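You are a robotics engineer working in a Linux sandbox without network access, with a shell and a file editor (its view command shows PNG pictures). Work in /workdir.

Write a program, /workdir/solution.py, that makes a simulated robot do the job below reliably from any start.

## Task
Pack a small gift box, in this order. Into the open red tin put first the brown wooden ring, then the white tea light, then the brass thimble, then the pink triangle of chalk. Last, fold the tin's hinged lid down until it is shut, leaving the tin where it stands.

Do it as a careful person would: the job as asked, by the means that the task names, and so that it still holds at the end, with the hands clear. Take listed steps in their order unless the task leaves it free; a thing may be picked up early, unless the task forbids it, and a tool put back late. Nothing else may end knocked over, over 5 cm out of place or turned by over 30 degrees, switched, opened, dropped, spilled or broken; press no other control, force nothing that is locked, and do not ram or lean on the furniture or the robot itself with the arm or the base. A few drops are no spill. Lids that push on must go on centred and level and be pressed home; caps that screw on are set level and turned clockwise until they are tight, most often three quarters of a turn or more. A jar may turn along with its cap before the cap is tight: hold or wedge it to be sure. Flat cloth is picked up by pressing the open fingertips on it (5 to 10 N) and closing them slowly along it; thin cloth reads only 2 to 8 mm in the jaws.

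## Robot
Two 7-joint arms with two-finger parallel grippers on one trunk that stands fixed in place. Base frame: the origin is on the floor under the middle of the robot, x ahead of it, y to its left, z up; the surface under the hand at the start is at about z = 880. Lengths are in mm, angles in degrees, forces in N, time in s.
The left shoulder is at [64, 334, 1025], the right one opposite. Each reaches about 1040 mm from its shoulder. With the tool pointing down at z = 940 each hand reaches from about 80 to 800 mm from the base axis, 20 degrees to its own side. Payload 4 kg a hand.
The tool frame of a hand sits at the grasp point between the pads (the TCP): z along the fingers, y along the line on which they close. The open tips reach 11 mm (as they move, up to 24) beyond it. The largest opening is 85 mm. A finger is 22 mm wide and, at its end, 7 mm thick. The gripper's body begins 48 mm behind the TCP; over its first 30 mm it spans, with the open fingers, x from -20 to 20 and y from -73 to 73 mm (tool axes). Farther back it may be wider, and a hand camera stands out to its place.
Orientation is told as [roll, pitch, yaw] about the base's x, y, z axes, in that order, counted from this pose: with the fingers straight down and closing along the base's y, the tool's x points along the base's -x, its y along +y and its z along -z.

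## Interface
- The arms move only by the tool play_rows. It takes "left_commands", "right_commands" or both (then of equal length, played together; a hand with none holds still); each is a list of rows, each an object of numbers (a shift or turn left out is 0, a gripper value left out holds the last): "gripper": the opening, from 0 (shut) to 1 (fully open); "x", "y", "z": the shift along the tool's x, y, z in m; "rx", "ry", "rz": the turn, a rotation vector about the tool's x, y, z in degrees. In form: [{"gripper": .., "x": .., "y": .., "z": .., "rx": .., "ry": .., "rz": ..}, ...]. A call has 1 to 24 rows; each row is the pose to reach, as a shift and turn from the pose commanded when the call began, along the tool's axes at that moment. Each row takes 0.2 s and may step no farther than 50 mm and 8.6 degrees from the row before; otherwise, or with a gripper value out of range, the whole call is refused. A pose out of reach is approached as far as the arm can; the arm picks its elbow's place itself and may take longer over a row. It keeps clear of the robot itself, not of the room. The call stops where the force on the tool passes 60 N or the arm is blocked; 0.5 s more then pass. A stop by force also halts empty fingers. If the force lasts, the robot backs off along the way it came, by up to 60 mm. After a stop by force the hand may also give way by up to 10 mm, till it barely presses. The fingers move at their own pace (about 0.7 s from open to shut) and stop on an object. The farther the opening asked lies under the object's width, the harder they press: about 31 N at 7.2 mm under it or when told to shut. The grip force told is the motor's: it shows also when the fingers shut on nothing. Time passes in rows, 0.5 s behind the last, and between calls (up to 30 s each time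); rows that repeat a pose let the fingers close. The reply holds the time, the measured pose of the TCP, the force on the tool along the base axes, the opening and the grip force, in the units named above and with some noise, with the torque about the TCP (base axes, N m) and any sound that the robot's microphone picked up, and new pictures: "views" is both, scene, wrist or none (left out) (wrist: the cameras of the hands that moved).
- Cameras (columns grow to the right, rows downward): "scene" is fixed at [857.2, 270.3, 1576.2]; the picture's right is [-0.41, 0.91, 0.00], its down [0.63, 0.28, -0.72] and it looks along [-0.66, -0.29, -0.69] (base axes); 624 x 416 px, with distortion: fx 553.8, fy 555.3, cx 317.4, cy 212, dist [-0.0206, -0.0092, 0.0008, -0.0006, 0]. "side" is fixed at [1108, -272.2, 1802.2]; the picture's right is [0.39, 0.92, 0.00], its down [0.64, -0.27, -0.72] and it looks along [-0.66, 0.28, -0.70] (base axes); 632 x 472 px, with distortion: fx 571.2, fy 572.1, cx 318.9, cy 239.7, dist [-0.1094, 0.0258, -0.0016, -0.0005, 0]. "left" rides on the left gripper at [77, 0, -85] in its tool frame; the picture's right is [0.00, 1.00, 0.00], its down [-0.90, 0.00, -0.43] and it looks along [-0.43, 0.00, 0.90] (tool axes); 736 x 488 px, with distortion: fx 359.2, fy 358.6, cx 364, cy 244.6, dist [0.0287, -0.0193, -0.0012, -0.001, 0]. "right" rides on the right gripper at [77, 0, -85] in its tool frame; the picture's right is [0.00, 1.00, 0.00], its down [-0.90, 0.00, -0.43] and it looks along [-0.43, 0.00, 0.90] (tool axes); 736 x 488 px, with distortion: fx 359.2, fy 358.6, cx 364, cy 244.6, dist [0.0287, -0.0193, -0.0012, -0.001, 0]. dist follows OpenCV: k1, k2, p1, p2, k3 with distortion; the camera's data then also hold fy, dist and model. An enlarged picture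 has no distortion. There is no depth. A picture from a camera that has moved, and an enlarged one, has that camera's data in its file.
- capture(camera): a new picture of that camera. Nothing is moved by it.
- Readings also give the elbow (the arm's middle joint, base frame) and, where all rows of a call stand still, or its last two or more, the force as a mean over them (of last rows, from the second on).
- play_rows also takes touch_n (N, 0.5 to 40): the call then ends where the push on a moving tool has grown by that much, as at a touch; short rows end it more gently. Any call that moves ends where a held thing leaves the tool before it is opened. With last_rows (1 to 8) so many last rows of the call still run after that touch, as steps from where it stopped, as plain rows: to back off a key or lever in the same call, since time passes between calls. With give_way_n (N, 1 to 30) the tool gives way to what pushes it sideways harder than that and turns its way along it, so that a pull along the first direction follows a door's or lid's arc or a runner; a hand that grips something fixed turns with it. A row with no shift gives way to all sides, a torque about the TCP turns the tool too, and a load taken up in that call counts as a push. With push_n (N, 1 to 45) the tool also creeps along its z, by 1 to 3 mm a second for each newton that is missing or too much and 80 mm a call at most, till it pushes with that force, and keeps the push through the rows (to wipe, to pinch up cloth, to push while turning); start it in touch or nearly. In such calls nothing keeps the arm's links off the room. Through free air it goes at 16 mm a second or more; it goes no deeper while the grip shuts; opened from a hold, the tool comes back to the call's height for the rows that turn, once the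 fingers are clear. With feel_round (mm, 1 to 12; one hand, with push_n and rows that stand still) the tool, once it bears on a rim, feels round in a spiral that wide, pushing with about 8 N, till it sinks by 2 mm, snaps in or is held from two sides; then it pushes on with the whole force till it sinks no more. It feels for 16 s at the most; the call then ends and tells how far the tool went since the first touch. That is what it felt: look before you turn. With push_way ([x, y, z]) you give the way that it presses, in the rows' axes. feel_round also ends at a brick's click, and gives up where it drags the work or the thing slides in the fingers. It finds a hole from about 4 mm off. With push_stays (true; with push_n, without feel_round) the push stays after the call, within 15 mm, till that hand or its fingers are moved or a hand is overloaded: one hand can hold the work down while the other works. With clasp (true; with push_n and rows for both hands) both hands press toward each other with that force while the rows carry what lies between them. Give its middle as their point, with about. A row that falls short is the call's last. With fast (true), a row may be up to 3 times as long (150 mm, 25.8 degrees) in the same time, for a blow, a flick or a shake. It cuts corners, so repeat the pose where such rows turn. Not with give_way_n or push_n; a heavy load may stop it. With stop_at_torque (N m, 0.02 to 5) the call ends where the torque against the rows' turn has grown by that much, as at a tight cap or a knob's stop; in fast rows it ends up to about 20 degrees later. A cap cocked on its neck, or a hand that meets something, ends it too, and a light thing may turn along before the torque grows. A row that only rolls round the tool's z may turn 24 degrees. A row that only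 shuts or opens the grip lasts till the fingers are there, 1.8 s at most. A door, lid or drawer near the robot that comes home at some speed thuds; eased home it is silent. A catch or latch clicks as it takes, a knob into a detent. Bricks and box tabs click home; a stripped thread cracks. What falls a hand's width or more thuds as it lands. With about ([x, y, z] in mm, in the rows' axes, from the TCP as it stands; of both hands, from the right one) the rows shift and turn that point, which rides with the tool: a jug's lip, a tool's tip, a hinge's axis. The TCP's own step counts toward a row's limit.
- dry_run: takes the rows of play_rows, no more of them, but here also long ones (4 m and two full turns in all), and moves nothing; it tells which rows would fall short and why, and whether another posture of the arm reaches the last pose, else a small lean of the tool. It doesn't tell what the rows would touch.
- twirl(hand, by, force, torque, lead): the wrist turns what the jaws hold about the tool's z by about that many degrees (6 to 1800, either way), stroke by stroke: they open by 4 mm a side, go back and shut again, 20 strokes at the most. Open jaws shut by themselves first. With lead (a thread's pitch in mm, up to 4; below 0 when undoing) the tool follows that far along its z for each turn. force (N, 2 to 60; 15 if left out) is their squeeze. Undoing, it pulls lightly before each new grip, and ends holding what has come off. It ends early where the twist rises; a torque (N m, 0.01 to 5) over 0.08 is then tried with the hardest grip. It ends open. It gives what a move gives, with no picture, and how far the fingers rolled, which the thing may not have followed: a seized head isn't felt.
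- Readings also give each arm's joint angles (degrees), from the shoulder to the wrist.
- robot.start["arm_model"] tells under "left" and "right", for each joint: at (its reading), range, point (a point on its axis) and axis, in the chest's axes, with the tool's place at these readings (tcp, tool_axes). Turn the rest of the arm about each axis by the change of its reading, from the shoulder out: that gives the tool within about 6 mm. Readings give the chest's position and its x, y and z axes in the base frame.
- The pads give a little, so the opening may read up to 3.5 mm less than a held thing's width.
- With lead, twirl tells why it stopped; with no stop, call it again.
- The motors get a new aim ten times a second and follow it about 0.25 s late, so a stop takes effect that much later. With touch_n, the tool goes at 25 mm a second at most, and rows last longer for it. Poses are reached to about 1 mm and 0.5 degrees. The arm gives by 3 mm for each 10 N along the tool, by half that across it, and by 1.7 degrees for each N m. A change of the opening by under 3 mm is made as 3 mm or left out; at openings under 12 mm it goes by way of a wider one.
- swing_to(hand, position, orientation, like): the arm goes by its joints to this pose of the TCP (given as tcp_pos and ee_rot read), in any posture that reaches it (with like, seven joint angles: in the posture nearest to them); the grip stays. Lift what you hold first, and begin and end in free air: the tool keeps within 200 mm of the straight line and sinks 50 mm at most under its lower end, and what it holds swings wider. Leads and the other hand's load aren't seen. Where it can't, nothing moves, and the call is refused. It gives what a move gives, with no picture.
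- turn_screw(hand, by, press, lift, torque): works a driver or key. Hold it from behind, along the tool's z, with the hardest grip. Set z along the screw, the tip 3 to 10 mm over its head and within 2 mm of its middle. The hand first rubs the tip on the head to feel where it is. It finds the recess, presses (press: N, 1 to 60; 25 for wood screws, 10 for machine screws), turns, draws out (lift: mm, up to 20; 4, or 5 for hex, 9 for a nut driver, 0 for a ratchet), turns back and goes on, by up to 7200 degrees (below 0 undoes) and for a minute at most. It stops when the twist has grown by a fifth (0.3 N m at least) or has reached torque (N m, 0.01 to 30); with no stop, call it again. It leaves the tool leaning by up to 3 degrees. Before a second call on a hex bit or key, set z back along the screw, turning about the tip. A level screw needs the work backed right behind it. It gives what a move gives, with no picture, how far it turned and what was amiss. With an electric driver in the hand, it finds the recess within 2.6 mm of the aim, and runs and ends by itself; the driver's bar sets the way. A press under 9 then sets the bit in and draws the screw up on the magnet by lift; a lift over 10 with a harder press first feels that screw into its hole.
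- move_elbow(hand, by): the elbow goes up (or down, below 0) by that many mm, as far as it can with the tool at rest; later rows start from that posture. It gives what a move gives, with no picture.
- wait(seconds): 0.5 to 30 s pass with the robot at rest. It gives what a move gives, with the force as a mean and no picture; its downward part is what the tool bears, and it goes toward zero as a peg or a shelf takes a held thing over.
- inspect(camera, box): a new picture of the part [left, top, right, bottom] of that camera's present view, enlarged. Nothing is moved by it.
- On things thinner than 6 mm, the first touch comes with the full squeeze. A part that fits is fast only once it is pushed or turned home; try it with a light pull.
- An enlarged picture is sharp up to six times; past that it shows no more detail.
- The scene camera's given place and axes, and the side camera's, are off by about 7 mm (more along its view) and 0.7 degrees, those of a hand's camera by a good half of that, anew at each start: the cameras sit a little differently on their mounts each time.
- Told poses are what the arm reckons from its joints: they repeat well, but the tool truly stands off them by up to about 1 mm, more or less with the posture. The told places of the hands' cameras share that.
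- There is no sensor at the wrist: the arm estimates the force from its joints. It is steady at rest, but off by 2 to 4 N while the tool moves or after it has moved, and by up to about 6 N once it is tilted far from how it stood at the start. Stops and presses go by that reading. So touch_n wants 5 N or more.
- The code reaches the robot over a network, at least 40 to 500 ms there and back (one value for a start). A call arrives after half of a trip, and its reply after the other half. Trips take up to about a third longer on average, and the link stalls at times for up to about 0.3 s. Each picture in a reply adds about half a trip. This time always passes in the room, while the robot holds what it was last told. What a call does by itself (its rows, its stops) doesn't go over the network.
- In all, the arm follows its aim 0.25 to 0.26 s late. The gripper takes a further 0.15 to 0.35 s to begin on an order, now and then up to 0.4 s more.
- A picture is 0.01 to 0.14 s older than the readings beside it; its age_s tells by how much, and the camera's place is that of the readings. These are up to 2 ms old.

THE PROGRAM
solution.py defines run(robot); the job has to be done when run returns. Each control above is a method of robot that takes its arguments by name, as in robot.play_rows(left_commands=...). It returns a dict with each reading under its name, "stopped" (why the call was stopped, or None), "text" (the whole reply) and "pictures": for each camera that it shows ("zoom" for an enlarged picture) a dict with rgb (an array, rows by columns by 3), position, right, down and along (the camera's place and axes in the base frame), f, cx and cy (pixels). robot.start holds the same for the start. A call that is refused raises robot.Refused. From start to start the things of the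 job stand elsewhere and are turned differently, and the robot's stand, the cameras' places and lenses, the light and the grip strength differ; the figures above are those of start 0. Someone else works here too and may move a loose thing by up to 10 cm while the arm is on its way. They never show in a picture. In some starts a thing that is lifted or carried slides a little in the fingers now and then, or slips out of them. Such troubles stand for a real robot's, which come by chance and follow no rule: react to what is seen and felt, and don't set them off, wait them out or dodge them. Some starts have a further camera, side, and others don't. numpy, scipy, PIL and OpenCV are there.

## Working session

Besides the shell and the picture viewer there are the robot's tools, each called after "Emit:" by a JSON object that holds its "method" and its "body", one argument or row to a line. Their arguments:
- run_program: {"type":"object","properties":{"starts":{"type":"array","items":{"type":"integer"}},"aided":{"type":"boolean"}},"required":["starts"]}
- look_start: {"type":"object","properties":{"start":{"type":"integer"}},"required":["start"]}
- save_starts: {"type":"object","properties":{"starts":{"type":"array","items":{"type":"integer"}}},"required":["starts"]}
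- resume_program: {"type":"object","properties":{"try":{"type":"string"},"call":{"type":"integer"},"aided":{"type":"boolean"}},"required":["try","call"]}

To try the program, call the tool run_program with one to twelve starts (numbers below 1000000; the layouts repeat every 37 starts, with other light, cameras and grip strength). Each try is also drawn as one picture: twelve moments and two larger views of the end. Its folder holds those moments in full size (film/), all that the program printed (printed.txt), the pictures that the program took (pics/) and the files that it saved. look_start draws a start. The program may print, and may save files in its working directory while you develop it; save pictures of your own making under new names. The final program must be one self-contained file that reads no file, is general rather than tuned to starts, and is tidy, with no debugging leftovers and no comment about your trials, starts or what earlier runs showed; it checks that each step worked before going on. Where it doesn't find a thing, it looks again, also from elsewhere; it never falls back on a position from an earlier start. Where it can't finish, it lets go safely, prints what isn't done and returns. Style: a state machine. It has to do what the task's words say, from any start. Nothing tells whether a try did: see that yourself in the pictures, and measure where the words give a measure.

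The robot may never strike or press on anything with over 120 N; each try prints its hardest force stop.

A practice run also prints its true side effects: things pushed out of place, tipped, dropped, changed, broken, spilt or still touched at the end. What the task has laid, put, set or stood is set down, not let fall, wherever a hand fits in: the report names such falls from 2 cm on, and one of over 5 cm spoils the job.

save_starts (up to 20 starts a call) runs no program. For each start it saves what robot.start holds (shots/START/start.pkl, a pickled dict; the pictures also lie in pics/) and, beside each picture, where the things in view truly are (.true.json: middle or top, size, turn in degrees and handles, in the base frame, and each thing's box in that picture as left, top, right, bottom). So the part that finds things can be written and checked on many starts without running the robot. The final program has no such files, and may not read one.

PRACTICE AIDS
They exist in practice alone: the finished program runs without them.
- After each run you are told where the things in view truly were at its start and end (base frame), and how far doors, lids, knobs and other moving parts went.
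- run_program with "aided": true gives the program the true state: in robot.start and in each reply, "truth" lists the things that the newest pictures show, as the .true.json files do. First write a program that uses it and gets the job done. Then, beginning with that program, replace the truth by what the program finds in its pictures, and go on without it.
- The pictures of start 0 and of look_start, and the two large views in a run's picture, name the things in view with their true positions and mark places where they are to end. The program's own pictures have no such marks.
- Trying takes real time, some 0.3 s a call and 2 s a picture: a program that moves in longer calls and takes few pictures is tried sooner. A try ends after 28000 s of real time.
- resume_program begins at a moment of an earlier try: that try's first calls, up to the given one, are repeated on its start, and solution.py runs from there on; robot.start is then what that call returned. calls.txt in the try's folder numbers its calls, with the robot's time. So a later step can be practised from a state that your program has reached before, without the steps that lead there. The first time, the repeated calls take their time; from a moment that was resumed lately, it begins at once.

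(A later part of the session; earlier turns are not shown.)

View /workdir/dev/mo.png

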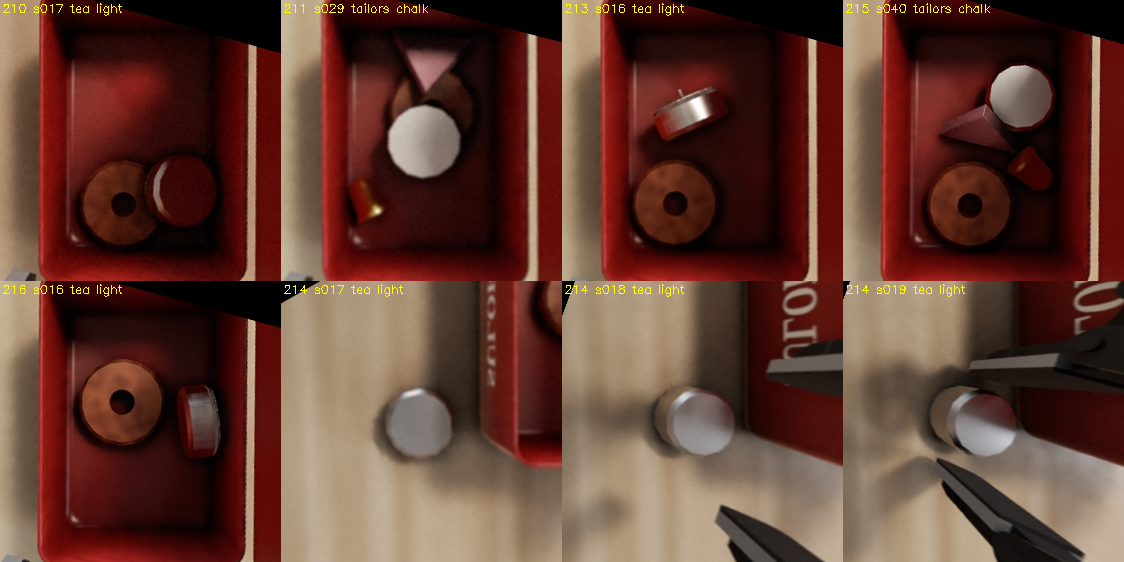

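```bash
cd /workdir/dev; ls; wc -l main.py; cat build.sh; sed -n 1,330p main.py
```

```text
base.py
build.sh
col.py
collect.py
crop.py
crops.py
cstat.py
ctx.py
data.py
fail361122.png
fd.pkl
fd.png
fd.py
fe.py
gr.py
lg.py
m1.png
m2.png
main.py
main_v1.py
main_v2.py
main_v3.py
main_v4.py
main_v5.py
mo.png
mo.py
mont.py
mounts.pkl
mv.py
ov.py
pix.pkl
rp.py
summ.py
t2.py
t3.py
t4.py
t5.py
tail.py
tfit.py
thug.py
tinfit.py
tlay.py
tlk.py
tmir.py
tpl.py
tplan.py
troute.py
tsee.py
ttum.py
ttum2.py
1377 main.py
#!/bin/bash
# build.sh dev [force] | final
cd /workdir/dev
case $1 in
 final) cp main.py ../solution.py;;
 *) (cat main.py; echo "FORCE=${2:-0}"; cat tail.py) > ../solution.py;;
esac
python -m py_compile ../solution.py && echo ok
"""Pack the gift tin: ring, tea light, thimble and chalk go in, then the lid is folded shut.

The job is a state machine (class Packer).  It rests on three layers: a model of the hand and of
what stands on the table, a planner that tests poses and routes against that model, and the
finding of things in pictures.

Lengths are in mm, angles in degrees.  A pose is [x, y, z, lean, roll, yaw] of a TCP: lean tips
the hand toward its camera, roll tips it along the line on which the fingers close.  In the tin's
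own frame, u points from its middle to the hinge and v runs along the hinge.
"""
import itertools
from collections import Counter
from contextlib import suppress
from dataclasses import dataclass, field, replace
from enum import Enum, auto

import cv2
import numpy as np
from scipy.optimize import least_squares
from scipy.spatial.transform import Rotation

# ---------------------------------------------------------------------------- the things

TABLE = 880.0
FLOOR = TABLE + 4                        # the tin's floor
RIM = TABLE + 60
TIN_U, TIN_V, TIN_CORNER, WALL = 45.0, 65.0, 10.0, 3.0
HINGE_U = 47.0
LID_LENGTH, LID_HALF, LID_THICK = 94.0, 66.0, 5.5
TAB_END, TAB_HALF = 111.0, 17.0          # the metal tab on the lid's free edge


@dataclass(frozen=True)
class Colour:
    """A range of tints (see tint), less the table's: from lit to shaded, give or take the spread."""
    lit: tuple
    shaded: tuple
    spread: tuple
    all_over: bool = False               # the sides have it too, not only the top

    def likeness(self, tints):
        way, off = np.subtract(self.shaded, self.lit) / self.spread, (tints - self.lit) / self.spread
        off = off - np.clip(off @ way / (way @ way), 0, 1)[..., None] * way
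        return (1 / (1 + (off ** 2).sum(-1) ** 2)).astype(np.float32)


@dataclass(frozen=True)
class Kind:
    """Shape, colour and handling of one of the things to pack."""
    name: str
    round: bool
    foot: float          # radius at the bottom (to the corners, for the triangle)
    head: float          # radius at the top
    height: float
    width: float         # between the pads
    grip_height: float   # of the fingertips over its bottom
    berth: tuple         # the best place (u, v) at which to set it down in the tin
    lean: float          # the lean of the hand that suits this place
    on_table: Colour
    in_tin: Colour       # the walls shade and redden it
    slack: float = 0.0   # by how much its outline may differ from this shape

    def __eq__(self, other):
        """It is the same thing whichever way up it lies."""
        return self.name == other.name

    def __hash__(self):
        return hash(self.name)


RING = Kind('brown wooden ring', round=True, foot=23.7, head=23.7, height=10, width=47,
            grip_height=2.5, berth=(-15, 10), lean=0,
            on_table=Colour((0.29, -0.15, -0.3), (0.58, -0.28, -0.9), (0.12, 0.14, 0.35)),
            in_tin=Colour((0.40, -0.20, -0.6), (0.80, -0.38, -1.7), (0.20, 0.22, 0.55)))
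TEA_LIGHT = Kind('white tea light', round=True, foot=19, head=18.5, height=15, width=37.5,
                 grip_height=3.0, berth=(20, -24), lean=14,
                 on_table=Colour((-0.085, 0.135, 0.3), (-0.07, 0.13, -0.25), (0.065, 0.07, 0.25)),
                 in_tin=Colour((-0.05, 0.12, 0.0), (0.12, 0.05, -1.0), (0.13, 0.14, 0.5)))
THIMBLE = Kind('brass thimble', round=True, foot=9.5, head=5.5, height=21, width=17,
               grip_height=4.0, berth=(27, 28), lean=20,
               on_table=Colour((0.05, -0.42, 0.0), (0.48, -1.2, -1.4), (0.25, 0.27, 0.8), all_over=True),
               in_tin=Colour((0.05, -0.42, 0.1), (0.60, -1.0, -1.5), (0.30, 0.33, 0.7)))
CHALK = Kind('pink chalk', round=False, foot=26, head=26, height=7, width=40,
             grip_height=1.2, berth=(-16, -30), lean=0,
             on_table=Colour((0.09, 0.18, 0.05), (0.32, 0.24, -0.7), (0.09, 0.12, 0.4)),
             in_tin=Colour((0.20, 0.16, -0.1), (0.55, 0.18, -1.1), (0.13, 0.15, 0.5)))
ORDER = (RING, TEA_LIGHT, THIMBLE, CHALK)
# Once it has been handled, the thimble may lie on its side.  In the tin it then mirrors the walls, more or less.
FALLEN_THIMBLE = replace(THIMBLE, foot=10, head=9, height=16, width=18, grip_height=3.0, slack=2.0,
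                         in_tin=Colour((0.8, -0.95, -1.4), (2.1, -0.2, -3.2), (0.35, 0.35, 0.9), all_over=True))


def heading(angle):
    """Unit vectors in the plane at these angles."""
    return np.stack([np.cos(np.radians(angle)), np.sin(np.radians(angle))], -1)


def at_height(xy, z):
    xy = np.asarray(xy, float)
    return np.concatenate([xy, np.broadcast_to(z, xy.shape[:-1])[..., None]], -1)


def wrap(angle, period=360):
    return (angle + period / 2) % period - period / 2


def grid(*values):
    """All combinations of the values, one in each row."""
    return np.stack(np.meshgrid(*values, indexing='ij'), -1).reshape(-1, len(values)).astype(float)


def box_distance(u, v, half_u, half_v, corner=0.0):
    """Signed distance to a rectangle with rounded corners."""
    a, b = np.abs(u) - half_u + corner, np.abs(v) - half_v + corner
    return np.hypot(np.maximum(a, 0), np.maximum(b, 0)) + np.minimum(np.maximum(a, b), 0) - corner


@dataclass
class Spot:
    """Where a thing lies: its middle, the bearing of a corner and the height of its bottom."""
    kind: Kind
    xy: np.ndarray
    yaw: float = 0.0
    base: float = TABLE

    @property
    def top(self):
        return self.base + self.kind.height

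    @property
    def in_tin(self):
        return TABLE < self.base < RIM

    @property
    def colour(self):
        return self.kind.in_tin if self.in_tin else self.kind.on_table

    @property
    def crown(self):
        """The middle of its top."""
        return at_height(self.xy, self.top)

    def apart(self, other):
        return np.linalg.norm(self.xy - other.xy)

    def outline(self, radius):
        angles = np.arange(0, 360, 10)
        if not self.kind.round:
            radius = radius / 2 / np.cos(np.radians(angles % 120 - 60))[:, None]
        return self.xy + radius * heading(angles + self.yaw)

    def hull(self):
        return np.vstack([at_height(self.outline(self.kind.foot), self.base),
                          at_height(self.outline(self.kind.head), self.top)])

    def distance(self, xy):
        offset = xy - self.xy
        if self.kind.round:
            return np.hypot(offset[..., 0], offset[..., 1]) - self.kind.foot
        return (offset @ heading(self.yaw + np.array([60, 180, 300])).T).max(-1) - self.kind.foot / 2


@dataclass
class Tin:
    x: float
    y: float
    yaw: float
    lid: float

    @property
    def xy(self):
        return np.array([self.x, self.y])

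    def local(self, xy):
        return (xy - self.xy) @ heading(self.yaw + np.array([0, 90])).T

    def place(self, uv):
        return self.xy + np.asarray(uv) @ heading(self.yaw + np.array([0, 90]))

    def outside(self, xy):
        """How far the points lie outside the walls' outer face (below 0: inside it)."""
        return box_distance(*np.moveaxis(self.local(xy), -1, 0), TIN_U, TIN_V, TIN_CORNER)

    def bears(self, spot):
        """Whether a thing can rest at the spot: on the table beside the tin, in it or across its rim."""
        outside = self.outside(spot.xy)
        if spot.base == RIM:
            return -spot.kind.foot < outside < 3
        return outside < -8 if spot.in_tin else outside > 0

    def hides(self, point, eye):
        """Whether the walls or the lid stand between the point and the eye."""
        ray = np.linspace(point, eye, 400)
        return any(np.any((distance < 0.5) & (ray[:, 2] < top)) for distance, top in self.prisms(ray[:, :2]))

    def prisms(self, xy):
        """For the walls, the lid and its tab: the level distance of the points from it, and its top."""
        u, v = np.moveaxis(self.local(xy), -1, 0)
        yield np.abs(self.outside(xy) + WALL / 2) - WALL / 2, RIM
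        for span, half_v in (((0, LID_LENGTH), LID_HALF), ((LID_LENGTH, TAB_END), TAB_HALF)):
            edge = np.array([self.on_lid(*p) for p in grid(span, (0, LID_THICK))])
            low, high = edge.min(0), edge.max(0)
            yield box_distance(u - (low[0] + high[0]) / 2, v, (high[0] - low[0]) / 2, half_v), high[1]

    def on_lid(self, along, out):
        """(u, z) of the point that lies so far along the lid and so far out from its inner face."""
        cos, sin = heading(self.lid)
        return np.array([HINGE_U - along * cos + out * sin, RIM + along * sin + out * cos])

    def hulls(self):
        """Corner points of the body and of the lid, each a convex solid."""
        arc = (TIN_U - TIN_CORNER, TIN_V - TIN_CORNER) + TIN_CORNER * heading(np.arange(0, 91, 15))
        outline = self.place(np.vstack([arc * s for s in itertools.product((1, -1), repeat=2)]))
        body = np.vstack([at_height(outline, TABLE + 2), at_height(outline, RIM - 0.5)])
        lid = np.array([(*self.on_lid(along, out), side * (LID_HALF - a))
                        for a, b, c in 1.5 - 1.5 * np.eye(3) for side in (1, -1)
                        for along in (2 + b, LID_LENGTH - b) for out in (0.5 + c, LID_THICK - c)])
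        return body, at_height(self.place(lid[:, [0, 2]]), lid[:, 1])


# ---------------------------------------------------------------------------- hand and arm

DOWN = np.diag([-1.0, 1.0, -1.0])        # the tool's axes with the fingers straight down
OPEN = 85.0
EYE = np.array([77.0, 0.0, -85.0])       # the hand camera, in the tool frame
EYE_TILT = 25.5
SIDES = {'left': 1, 'right': -1}
SHOULDER = np.array([62.0, 334.0, 1025.0])
UPPER_ARM, FOREARM, WRIST_TO_TCP = 420.6, 314.4, 310.0
NO_LOAD = np.zeros((0, 3))
PARK = np.array([230.0, 450.0, 1210.0, 0.0, 0.0, 60.0])
ELBOW_UP = [0, 0, 0, 80, 0, 100, 0]      # joint angles of the usual posture
TRUNK_X = 190.0                          # what shows behind this is the robot itself, or the floor


def axes_of(poses):
    angles = np.asarray(poses, float)[..., 3:] * (-1, 1, 1)
    return Rotation.from_euler('yxz', angles, degrees=True).as_matrix() @ DOWN


def carried(poses, points):
    """Base coordinates of points in the tool frame, for each of the poses."""
    return poses[..., None, :3] + points @ np.swapaxes(axes_of(poses), -1, -2)


def in_tool(pose, points):
    return (points - pose[:3]) @ axes_of(pose)


def raised(poses, by):
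    return poses + np.multiply.outer(by, (0, 0, 1, 0, 0, 0))


def tip_reach(gap):
    """How far the fingertips stand beyond the TCP: they move on an arc."""
    return np.sqrt(57.5 ** 2 - (gap / 2 - 5.5) ** 2) - 33.5


def tip_corners(gap):
    return grid((-11, 11), (-gap / 2 - 7, gap / 2 + 7), (tip_reach(gap),))


def finger_balls(gap):
    """Rows [x, y, z, radius] of balls that fill both fingers and their linkage."""
    inner, tip = gap / 2, tip_reach(gap)
    swing = np.arctan2(tip + 33.5, inner - 5.9) - np.arctan2(44, 37)
    knuckle, heel, root = (inner + 7.3, tip - 44.5), (inner + 25.3, tip - 51), (13.2, -78.1)
    crank = (30.6 + 31.8 * np.cos(swing - 0.13), -84.1 + 31.8 * np.sin(swing - 0.13))
    balls = [grid((-7.5, 0, 7.5), (inner + 3.5,), tip - np.arange(3, 39, 7), (3.5,)),      # pad
             grid((-8, 0, 8), (inner + 9.5,), tip - np.arange(11, 40, 7), (3,))]             # its backing
    for start, end, count, half in ((knuckle, heel, 4, 7.5), (heel, crank, 8, 9), (knuckle, root, 5, 11)):
        balls += [grid((-half, half), (y,), (z,), (6,)) for y, z in np.linspace(start, end, count)]
    balls = np.vstack(balls)
    return np.vstack([balls, balls * (1, -1, 1, 1)])


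BODY_BALLS = np.vstack([
    grid((-10, 10), (-30, -10, 10, 30), (-58, -72), (10,)),                    # palm
    np.c_[32 * heading(np.arange(0, 360, 30)), np.full((12, 2), (-86, 8))],    # flange
    grid((0,), (0,), (-124, -150, -180, -220, -260), (46,)),                   # wrist
    grid((-49,), (-12, 0, 12), (-85, -101, -118), (6,)),                       # connector
    grid((55, 78, 103), (-8, 8), (-83, -108), (9,)),                           # camera
    grid((42, 67), (-36, 0, 36), (-126, -154), (13,))])                        # vision module


def hand_balls(gap, load=NO_LOAD, play=0.0):
    """The whole hand, with the points (tool frame) of what it holds, give or take the play."""
    return np.vstack([finger_balls(gap), BODY_BALLS, np.c_[load, np.full(len(load), play)]])


def free_yaw(side, poses):
    """The yaw at which the last joint stands in the middle of its range."""
    wrist = poses[..., :3] - WRIST_TO_TCP * axes_of(poses)[..., 2] - SHOULDER * (1, SIDES[side], 1)
    return np.degrees(np.arctan2(wrist[..., 1], wrist[..., 0])) + 180 * SIDES[side]


def reachable(side, poses, spare=0.0):
    """Whether the arm, with its elbow up, reaches the poses: within its limits, and clear of the other arm."""
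    other = np.array([SHOULDER[:2], PARK[:2]]) * (1, -SIDES[side])
    apart = np.linalg.norm(poses[..., None, :2] - other, axis=-1).min(-1)
    tool = axes_of(poses)[..., 2]
    wrist = poses[..., :3] - WRIST_TO_TCP * tool - SHOULDER * (1, SIDES[side], 1)
    span, level = np.linalg.norm(wrist, axis=-1), np.hypot(wrist[..., 0], wrist[..., 1])
    cos = (span ** 2 + FOREARM ** 2 - UPPER_ARM ** 2) / (2 * span * FOREARM)
    slope = np.arctan2(wrist[..., 2], level) - np.arccos(np.clip(cos, -1, 1))
    forearm = at_height(wrist[..., :2] * (np.cos(slope) / level)[..., None], np.sin(slope))
    bend = np.degrees(np.arccos(np.clip((forearm * tool).sum(-1), -1, 1)))
    return ((span < 722 - spare) & (level > 110 + spare) & (bend < 116 - spare / 4)
            & (np.abs(poses[..., 5] - free_yaw(side, poses)) < 176 - spare) & (apart > 190))


# ---------------------------------------------------------------------------- planning

ROUTE_MARGIN = 12.0
SQUEEZE = 4.0                            # the opening asked lies so far under a thing's width: chalk is brittle
RELEASE = 6.0                            # and so far over it, when it is let go in the tin


class Trouble(Exception):
    """A step did not go as planned."""


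class OutOfReach(Trouble):
    """The arm fell short of a pose."""


def cheapest(poses, costs, allowed):
    """Index of the cheapest pose that passes the test, or None."""
    order = np.argsort(costs, kind='stable')
    for start in range(0, len(order), 200):
```

```bash
cd /workdir/dev; sed -n 330,720p main.py
```

```text
    for start in range(0, len(order), 200):
        batch = order[start:start + 200]
        good = batch[allowed(poses[batch])]
        if len(good):
            return good[0]
    return None


def interpolate(corners):
    """Closely spaced poses along the straight lines through the corners."""
    path = [np.array(corners[:1], float)]
    for a, b in zip(corners, corners[1:]):
        count = int(max(np.linalg.norm(b[:3] - a[:3]) / 4, np.abs(b[3:] - a[3:]).max() / 1.5)) + 1
        path.append(np.linspace(a, b, count + 1)[1:])
    return np.vstack(path)


def travel_of(path):
    """For each step of a path, the most that a point of the hand moves."""
    probes = carried(path, np.array([[0, 60, 20], [0, -60, 20], [110, 0, -90], [-55, 0, -120]]))
    return np.linalg.norm(np.diff(probes, axis=0), axis=-1).max(-1)


@dataclass
class Grasp:
    spot: Spot
    pose: np.ndarray
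    opening: float
    cost: float


@dataclass
class Scene:
    """What stands on the table.  Each obstacle is an upright prism, so up is always safe."""
    tin: Tin = None
    spots: dict = field(default_factory=dict)

    def without(self, *kinds):
        return Scene(self.tin, {k: s for k, s in self.spots.items() if k not in kinds})

    def prisms(self, xy):
        """For each obstacle: the level distance of the points from it, and its top."""
        for spot in self.spots.values():
            yield spot.distance(xy), spot.top
        if self.tin is not None:
            yield from self.tin.prisms(xy)

    def move_tin(self, tin):
        """Enters a new place for the tin, and for what lies in it."""
        for kind, spot in self.spots.items():
            if spot.base > TABLE:
                self.spots[kind] = replace(spot, xy=tin.place(self.tin.local(spot.xy)))
        self.tin = tin

    def clearance(self, poses, balls):
        """The least distance between the balls and the obstacles, for each pose."""
        points = carried(poses, balls[:, :3])
        least = np.full(points.shape[:-1], 1000.0)
        for distance, top in self.prisms(points[..., :2]):
            least = np.minimum(least, np.hypot(np.maximum(distance, 0), np.maximum(points[..., 2] - top, 0)))
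        return (least - balls[:, 3]).min(-1)

    def lift_needed(self, poses, balls, margin=ROUTE_MARGIN):
        """How far each pose has to rise to pass over everything with the margin (one, or one each)."""
        points, room = carried(poses, balls[:, :3]), np.add.outer(margin, balls[:, 3])
        lowest = np.broadcast_to(TABLE + room, points.shape[:-1])
        for distance, top in self.prisms(points[..., :2]):
            square = room ** 2 - np.maximum(distance, 0) ** 2
            lowest = np.where(square > 0, np.maximum(lowest, top + np.sqrt(np.abs(square))), lowest)
        return np.maximum((lowest - points[..., 2]).max(-1), 0)

    def detours(self, side, start, goal):
        """Lists of poses by way of which a route may go: first a few simple ones, then ever new ones."""
        middle = (start + goal) / 2

        def via(xy, turn, tucked=False):
            away = np.radians(free_yaw(side, np.r_[xy, middle[2], 0, 0, 0]) - 180 - turn[5])
            tilt = 20 * np.array([np.cos(away), np.sin(away)]) if tucked else turn[3:5]     # spares reach
            return np.r_[xy, middle[2], tilt, turn[5]]

        turns = (start, middle, goal)
        round_tin = self.tin.place([(-130, 0), (-20, 160), (-20, -160)]) if self.tin else ()
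        yield ([[]] + [[via(middle[:2], turn, True)] for turn in turns]
               + [[via(xy, turn)] for xy in round_tin for turn in turns])
        chance = np.random.default_rng(0)
        for _ in range(6):
            yield [[via(end[:2] + chance.uniform(-1, 1, 2) * (100, 220), end + share * (middle - end), tucked)
                    for end, share, tucked in zip((start, goal), chance.random(2) ** 2, chance.random(2) < 0.5)]
                   for _ in range(100)]

    def route(self, side, start, goal, balls, least_z):
        """A path that rises straight up, crosses over or round the obstacles, and ends over the goal."""
        at_start, at_goal = np.maximum(self.clearance(np.array([start, goal]), balls) - 0.5, 2)

        def rated(vias):
            path = interpolate([start, *vias, goal])
            run = np.r_[0, np.cumsum(travel_of(path))]
            path[1:-1, 2] = max(min(start[2], goal[2]), least_z)
            margin = np.minimum(at_start + run / 4, at_goal + (run[-1] - run) / 4)
            z = path[:, 2] + self.lift_needed(path, balls, np.minimum(margin, ROUTE_MARGIN))
            path[:, 2] = (z - 1.5 * np.abs(run[:, None] - run)).max(1)
            return np.sum(~reachable(side, path)), run[-1] + 3 * path[:, 2].max(), path

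        best = np.inf, np.inf, None
        for ways in self.detours(side, start, goal):
            best = min(best, *map(rated, ways), key=lambda rating: rating[:2])
            if best[0] == 0:
                break
        return np.vstack([interpolate([start, best[2][0]]), best[2]])

    def vantage(self, side, now, eyes, target, gap):
        """A pose that puts the hand camera at one of the eyes, with the target well in view."""
        eyes = np.atleast_2d(eyes)
        options = grid(range(len(eyes)), (-10, 0, 10, 20), (-15, 0, 15), SIDES[side] * np.arange(-45, 331, 15))
        choice, poses = options[:, 0].astype(int), np.c_[np.zeros((len(options), 3)), options[:, 1:]]
        axes = axes_of(poses)
        poses[:, :3] = eyes[choice] - axes @ EYE
        sight = np.einsum('ni,nij->nj', target - eyes[choice], axes)
        under = np.degrees(np.arctan2(-sight[:, 0], sight[:, 2])) - EYE_TILT
        aside = np.degrees(np.arctan2(sight[:, 1], sight[:, 2]))
        costs = (np.abs(poses[:, 5] - now[5]) / 12 + np.hypot(poses[:, 3], poses[:, 4]) / 4
                 + np.hypot(under + 10, aside) / 2 + 10 * choice)
        framed = (under > -27) & (under < 5) & (np.abs(aside) < 22)
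        poses, balls = poses[framed], hand_balls(gap)
        best = cheapest(poses, costs[framed],
                        lambda p: reachable(side, p, 12) & (self.lift_needed(p, balls) == 0))
        return None if best is None else poses[best]

    def grasp(self, side, now, spot):
        """The best way for this arm to take the thing, or None."""
        kind, others = spot.kind, self.without(spot.kind)
        if kind.round:
            yaws, leans = np.arange(-350, 351, 10), np.unique([0, 7, 14, 20, 26, 32])
        else:
            yaws, leans = wrap(spot.yaw + 90, 60) + np.arange(-360, 361, 60), (0, 6, 12, 18)
        poses = grid((0, -4, 4, -7, 7), (0,), (0,), leans, (0,), yaws)
        off_middle = poses[:, :1].copy()                  # along the pads, for a thing that lies against a wall
        costs = (np.abs(poses[:, 3] - kind.lean) + np.abs(wrap(poses[:, 5] - self.tin.yaw)) / 40
                 + np.abs(poses[:, 5] - now[5]) / 30 + 2 * off_middle[:, 0] ** 2)
        tips = spot.xy + off_middle * heading(poses[:, 5])
        if not kind.round:               # one pad meets a corner, the other the side across from it
            closing = poses[:, 5] + 90
            corner = np.where(np.abs(wrap(closing - spot.yaw, 120)) < 30, closing, closing + 180)
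            tips += kind.foot / 4 * heading(corner)
            costs += 2 * np.abs(poses[:, 3]) + 10 * (corner != closing)     # this way round, it fits the tin best
        poses[:, :2] = tips - tip_reach(kind.width) * axes_of(poses)[:, :2, 2]
        poses[:, 2] = spot.base + kind.grip_height - carried(poses, tip_corners(kind.width))[..., 2].min(1)
        sight = np.c_[np.linspace(EYE, (0, 0, tip_reach(kind.width)), 30), np.full(30, 2)]
        sink = 3 if spot.base == TABLE else -14           # on the rim, the fingertips may come down on it
        best = None
        for extra, margin, penalty in ((16, 10, 0), (16, 6, 12), (10, 3, 30), (8, 1, 80)):
            if best and best.cost <= penalty:
                break
            balls = np.vstack([hand_balls(kind.width + extra), finger_balls(kind.width), sight])
            index = cheapest(poses, costs, lambda p: (
                reachable(side, p, 10) & reachable(side, raised(p, 70))
                & (others.clearance(raised(p, -sink), balls) > margin)))
            if index is not None and (best is None or costs[index] + penalty < best.cost):
                best = Grasp(spot, poses[index], kind.width + extra, costs[index] + penalty)
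        return best

    def fits(self, poses, tests):
        """Which of the poses pass all the tests, each a set of balls and its least clearance."""
        good = np.ones(len(poses), bool)
        for balls, margin in tests:
            if good.any():
                good[good] = self.clearance(poses[good], balls) > margin
        return good

    def placement(self, side, kind, load, grasp_lean, margins):
        """The pose that sets the load down in the tin, and the height of what it then lies on.

        The rim leaves the knuckles little room, so the hand tips toward the wall that it serves.
        For each margin the floor comes first; failing that, the thing is laid on one that is already there.
        """
        others = self.without(kind)
        turns = grid((0,), (0,), (0,), np.arange(-18, 7, 6), np.arange(-16, 17, 4), (-10, 0, 10))
        tilt = np.hypot(turns[:, 3], turns[:, 4])
        turn_costs = 0.4 * tilt + 0.2 * np.abs(turns[:, 5])
        turns += (0, 0, 0, grasp_lean, 0, self.tin.yaw)
        keep = (tilt < 19) & (turns[:, 3] > -7)
        turns, turn_costs = turns[keep], turn_costs[keep]
        lowest = carried(turns, np.vstack([load, tip_corners(kind.width)]))[..., 2].min(1)
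        turns[:, :3] = -at_height(carried(turns, load).mean(1)[:, :2], lowest)
        shut, opened = hand_balls(kind.width, load), finger_balls(kind.width + RELEASE)
        sites = self.tin.place(grid(np.arange(-31, 32, 1.5), np.arange(-44, 45, 1.5)))
        supports = [s for s in others.spots.values() if s.in_tin and s.kind.head > 15]
        options = [option for margin in margins for option in
                   [(margin + 1, None), (margin, None)] + [(margin, support) for support in supports]]
        for margin, support in options:
            scene, level, wish = others, FLOOR, self.tin.place(kind.berth)
            if support is not None:
                scene, level, wish = others.without(support.kind), support.top, support.xy
            room = np.min([distance for distance, top in scene.prisms(sites) if top > level], axis=0)
            free = room > margin + kind.foot * (1 if kind.round else 0.5)
            xy = sites[free if support is None else free & (support.distance(sites) < -10)]
            poses = (np.c_[at_height(xy, level), np.zeros((len(xy), 3))][:, None] + turns).reshape(-1, 6)
            costs = (np.linalg.norm(xy - wish, axis=1)[:, None] + turn_costs).ravel()
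            tests = ((shut[::9], margin), (shut, margin), (opened, margin - 2))
            best = cheapest(poses, costs, lambda p: reachable(side, p) & scene.fits(p, tests))
            if best is not None:
                return poses[best], level
        raise Trouble('there is no room for it in the tin')

    def nudge(self, side, spot):
        """The first and last pose in which the shut fingers slide a thing to the tin's end, or None."""
        u, v = self.tin.local(spot.xy)
        end = TIN_V - WALL - spot.kind.foot - 2
        if end - v < 4:
            return None
        tips = self.tin.place([(u, v - spot.kind.foot - 12), (u, end - spot.kind.foot - 7)])
        balls, others = hand_balls(0), self.without(spot.kind)
        for lean, roll in itertools.product((0, 8, 16), (0, -6, -12, -18)):
            poses = np.c_[tips, np.zeros(2), [(lean, roll, self.tin.yaw), (lean, 0, self.tin.yaw)]]
            poses[:, :2] -= tip_reach(0) * axes_of(poses)[:, :2, 2]
            poses[:, 2] = FLOOR + 3 - carried(poses, tip_corners(0))[..., 2].min(1)
            if np.all(reachable(side, poses)) and others.clearance(poses, balls).min() > 3.5:
                return poses
        return None

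    def fold_angles(self):
        return np.linspace(self.tin.lid + 12, 6, 60)

    def fold(self, side):
        """The path on which the shut fingertips push the lid over from behind, or None."""
        angles = self.fold_angles()
        along = np.interp(angles, (0, 100), (83, 88))     # far out, or the tin would slide instead
        arc = np.array([replace(self.tin, lid=a).on_lid(r, LID_THICK) for a, r in zip(angles, along)])
        contact = at_height(self.tin.place(arc * (1, 0)), arc[:, 1])
        for roll, lean in itertools.product((0, -10 * SIDES[side]), (0, 6, 12, 18)):
            path = np.tile([0.0, 0.0, 0.0, lean, roll, self.tin.yaw], (len(arc), 1))
            path[:, :3] = contact - axes_of(path[0]) @ (11, 0, tip_reach(0))
            if np.all(reachable(side, path, 10)) and reachable(side, raised(path[0], 45)):
                return path
        return None


# ---------------------------------------------------------------------------- seeing

SURE = 0.5                               # the least score at which a thing counts as seen
LIKELY = 0.35                            # the same, from close by and where it is known to lie
GOOD_OVERLAP = 0.72                      # the least overlap at which the tin counts as seen


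def tint(rgb):
    """Log red/green, log blue/green and log green: the first two hardly change in shade."""
    red, green, blue = np.moveaxis(np.log(rgb + 4.0), -1, 0)
    return np.stack([red - green, blue - green, green], -1)


def convex(points):
    return points[cv2.convexHull(points.astype(np.float32), returnPoints=False)[:, 0]]


def filled(shape, corners):
    """The convex hull of the points (column, row), drawn into a mask of this shape."""
    mask = np.zeros(shape, np.uint8)
    cv2.fillConvexPoly(mask, np.rint(convex(corners) * 16).astype(np.int32), 1, shift=4)
    return mask


def outside_by(points, corners):
    """How far the points lie outside the convex hull of the corners (below 0: inside)."""
    hull = convex(corners)
    edges = np.roll(hull, -1, 0) - hull
    normals = edges[:, ::-1] * (1, -1) / (np.linalg.norm(edges, axis=1, keepdims=True) + 1e-12)
    return (points @ normals.T - (hull * normals).sum(1)).max(1)


class View:
    """A picture with its camera.  The mount is the camera's shift and turn from its told place."""

    def __init__(self, picture, mount=(0,) * 6, cover=(), table=None):
        self.rgb = cv2.GaussianBlur(picture['rgb'].astype(np.float32), (0, 0), 0.7)
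        self.f, self.dist = picture['f'], np.array(picture['dist'], float)
        self.lens = np.array([[self.f, 0, picture['cx']], [0, picture['fy'], picture['cy']], [0, 0, 1]])
        self.told = np.array(picture['position']), np.array([picture[k] for k in ('right', 'down', 'along')]).T
        self.remount(np.array(mount, float))
        self.table = table               # the table's tint in this camera
        self.hidden = np.zeros(self.rgb.shape[:2], np.uint8)
        for *centre, radius in cover:
            depth = (centre - self.eye) @ self.axes[:, 2]
            if depth > 25:
                at = np.rint(self.pixels(np.array(centre))).astype(int).tolist()
                cv2.circle(self.hidden, at, int(self.f * (radius + 2.5) / depth), 1, -1)

    def remount(self, mount):
        place, axes = self.told
        self.eye = place + axes @ mount[:3]
        self.axes = axes @ Rotation.from_rotvec(mount[3:], degrees=True).as_matrix()

    def ideal(self, points):
        """Where points would show without distortion, at a focal length of 1."""
        local = (points - self.eye) @ self.axes
        return local[..., :2] / np.maximum(local[..., 2:], 5)

    def pixels(self, points):
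        x, y = np.moveaxis(self.ideal(points), -1, 0)
        k1, k2, p1, p2 = self.dist[:4]
        r2 = np.minimum(x * x + y * y, 1.5)
        scale = 1 + k1 * r2 + k2 * r2 * r2 + 2 * (p1 * np.clip(y, -1, 1) + p2 * np.clip(x, -1, 1))
        return np.stack([x * scale + p2 * r2, y * scale + p1 * r2, np.ones_like(x)], -1) @ self.lens[:2].T

    def onto(self, points, level):
        """Where the lines of sight through the points meet a level plane."""
        rays = points - self.eye
        return self.eye[:2] + rays[..., :2] * (level - self.eye[2]) / rays[..., 2:]

    def plan(self, image, centre, level, count, step):
        """A square of the image as seen from above on a level plane, and the places of its cells."""
        ticks = step * np.arange(-count, count + 1)
        xy = centre + np.stack(np.meshgrid(ticks, ticks), -1)
        return cv2.remap(image, self.pixels(at_height(xy, level)).astype(np.float32), None, cv2.INTER_LINEAR), xy

    def frames(self, points):
        """Whether all the points lie within the picture."""
        at = self.pixels(points)
        return bool(np.all((at > 5) & (at < np.subtract(self.hidden.shape[::-1], 5))))

    def shows(self, spot, tin):
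        """Whether a thing at this spot would be in plain view."""
        column, row = self.pixels(spot.crown).astype(int)
        return self.frames(spot.crown) and not self.hidden[row, column] and not tin.hides(spot.crown, self.eye)

    def red_blobs(self):
        """For each red patch: its filled mask and its outline (as in ideal), finer than a pixel."""
        red, green, blue = np.moveaxis(self.rgb, -1, 0)
        mask = (red - np.maximum(green, blue) > 0.38 * red + 3) & (green - blue < 0.2 * (red - blue) + 3)
        unseen = cv2.dilate(np.pad(self.hidden[1:-1, 1:-1], 1, constant_values=1), np.ones((7, 7)))
        blobs = []
        for contour in cv2.findContours(mask.astype(np.uint8), cv2.RETR_EXTERNAL, cv2.CHAIN_APPROX_NONE)[0]:
            x, y = contour[::2, 0].T
            x, y = x[unseen[y, x] == 0], y[unseen[y, x] == 0]
            if cv2.contourArea(contour) < 500 or len(x) < 20:
                continue
            blob = cv2.drawContours(np.zeros_like(self.hidden), [contour], -1, 1, -1)
            dy, dx = np.gradient(cv2.GaussianBlur(blob.astype(np.float32), (0, 0), 2.0))
            outward = -np.c_[dx[y, x], dy[y, x]] / (np.hypot(dx[y, x], dy[y, x])[:, None] + 1e-9)
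            steps = np.arange(-2.0, 4.1, 0.5)
            across = (np.c_[x, y][:, None] + outward[:, None] * steps[:, None]).astype(np.float32)
            change = np.linalg.norm(np.diff(cv2.remap(self.rgb, across, None, cv2.INTER_LINEAR), axis=1), axis=2)
            weights = np.maximum(change - change.max(1, keepdims=True) / 2, 0) + 1e-9
            edge = np.c_[x, y] + outward * (weights @ (steps[1:] - 0.25) / weights.sum(1))[:, None]
            blobs.append((blob, cv2.undistortPoints(edge[:, None], self.lens, self.dist)[:, 0]))
        return blobs

    def silhouette(self, tin):
        return np.maximum(*(filled(self.hidden.shape, self.pixels(hull)) for hull in tin.hulls()))

    def red_at(self, tin):
        """Mask and outline of the red patches that lie where the tin is expected."""
        expected = self.silhouette(tin)
        return self.joined([(blob, edge) for blob, edge in self.red_blobs()
                            if (blob & expected).sum() > 0.3 * blob.sum()])

    def joined(self, blobs):
        return (sum((blob for blob, _ in blobs), np.zeros_like(self.hidden)),
                np.vstack([np.zeros((0, 2))] + [edge for _, edge in blobs]))

    def misfit(self, outline, tin):
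        """By how many pixels each point of the outline misses the silhouette of the tin."""
        return self.f * np.minimum(*(outside_by(outline, self.ideal(hull)) for hull in tin.hulls()))

    def fit_tin(self, guess, red=None):
        """The tin that best explains the red patches, and their overlap with it (0 for a poor fit)."""
        mask, outline = red or self.red_at(guess)
        if len(outline) < 40:
            return guess, 0.0
        outline = outline[::1 + len(outline) // 300]
        x = start = np.array([guess.x, guess.y, guess.yaw, guess.lid])
        leeway = np.array([150, 150, 60, 30])
        for scale in (10, 3, 0.7):
            x = least_squares(lambda x: np.r_[self.misfit(outline, Tin(*x)), 0.3 * (x - start)], x,
                              bounds=(start - leeway, start + leeway), loss='cauchy', f_scale=scale, max_nfev=25).x
        tin = Tin(*x)
        if np.mean(np.abs(self.misfit(outline, tin)) < 2) < 0.4:
            return guess, 0.0
        shape, visible = self.silhouette(tin), self.hidden == 0
        return tin, (mask & shape)[visible].sum() / (mask | shape)[visible].sum()

    def find_tin(self):
        """The open tin, wherever it stands in the picture, or None."""
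        blobs = self.red_blobs()
        places = [self.onto(self.eye + self.axes @ np.r_[edge.mean(0), 1], RIM) for _, edge in blobs]
        fits = []
        for xy in places:
            red = self.joined([blob for blob, other in zip(blobs, places) if np.linalg.norm(other - xy) < 170])
            fits += [self.fit_tin(Tin(*xy, yaw, 92), red) for yaw in (0, 90, -90, 180)]
        tin, overlap = max(fits, key=lambda fit: fit[1], default=(None, 0))
        return replace(tin, yaw=wrap(tin.yaw)) if overlap > GOOD_OVERLAP and self.frames(tin.hulls()[0]) else None
```

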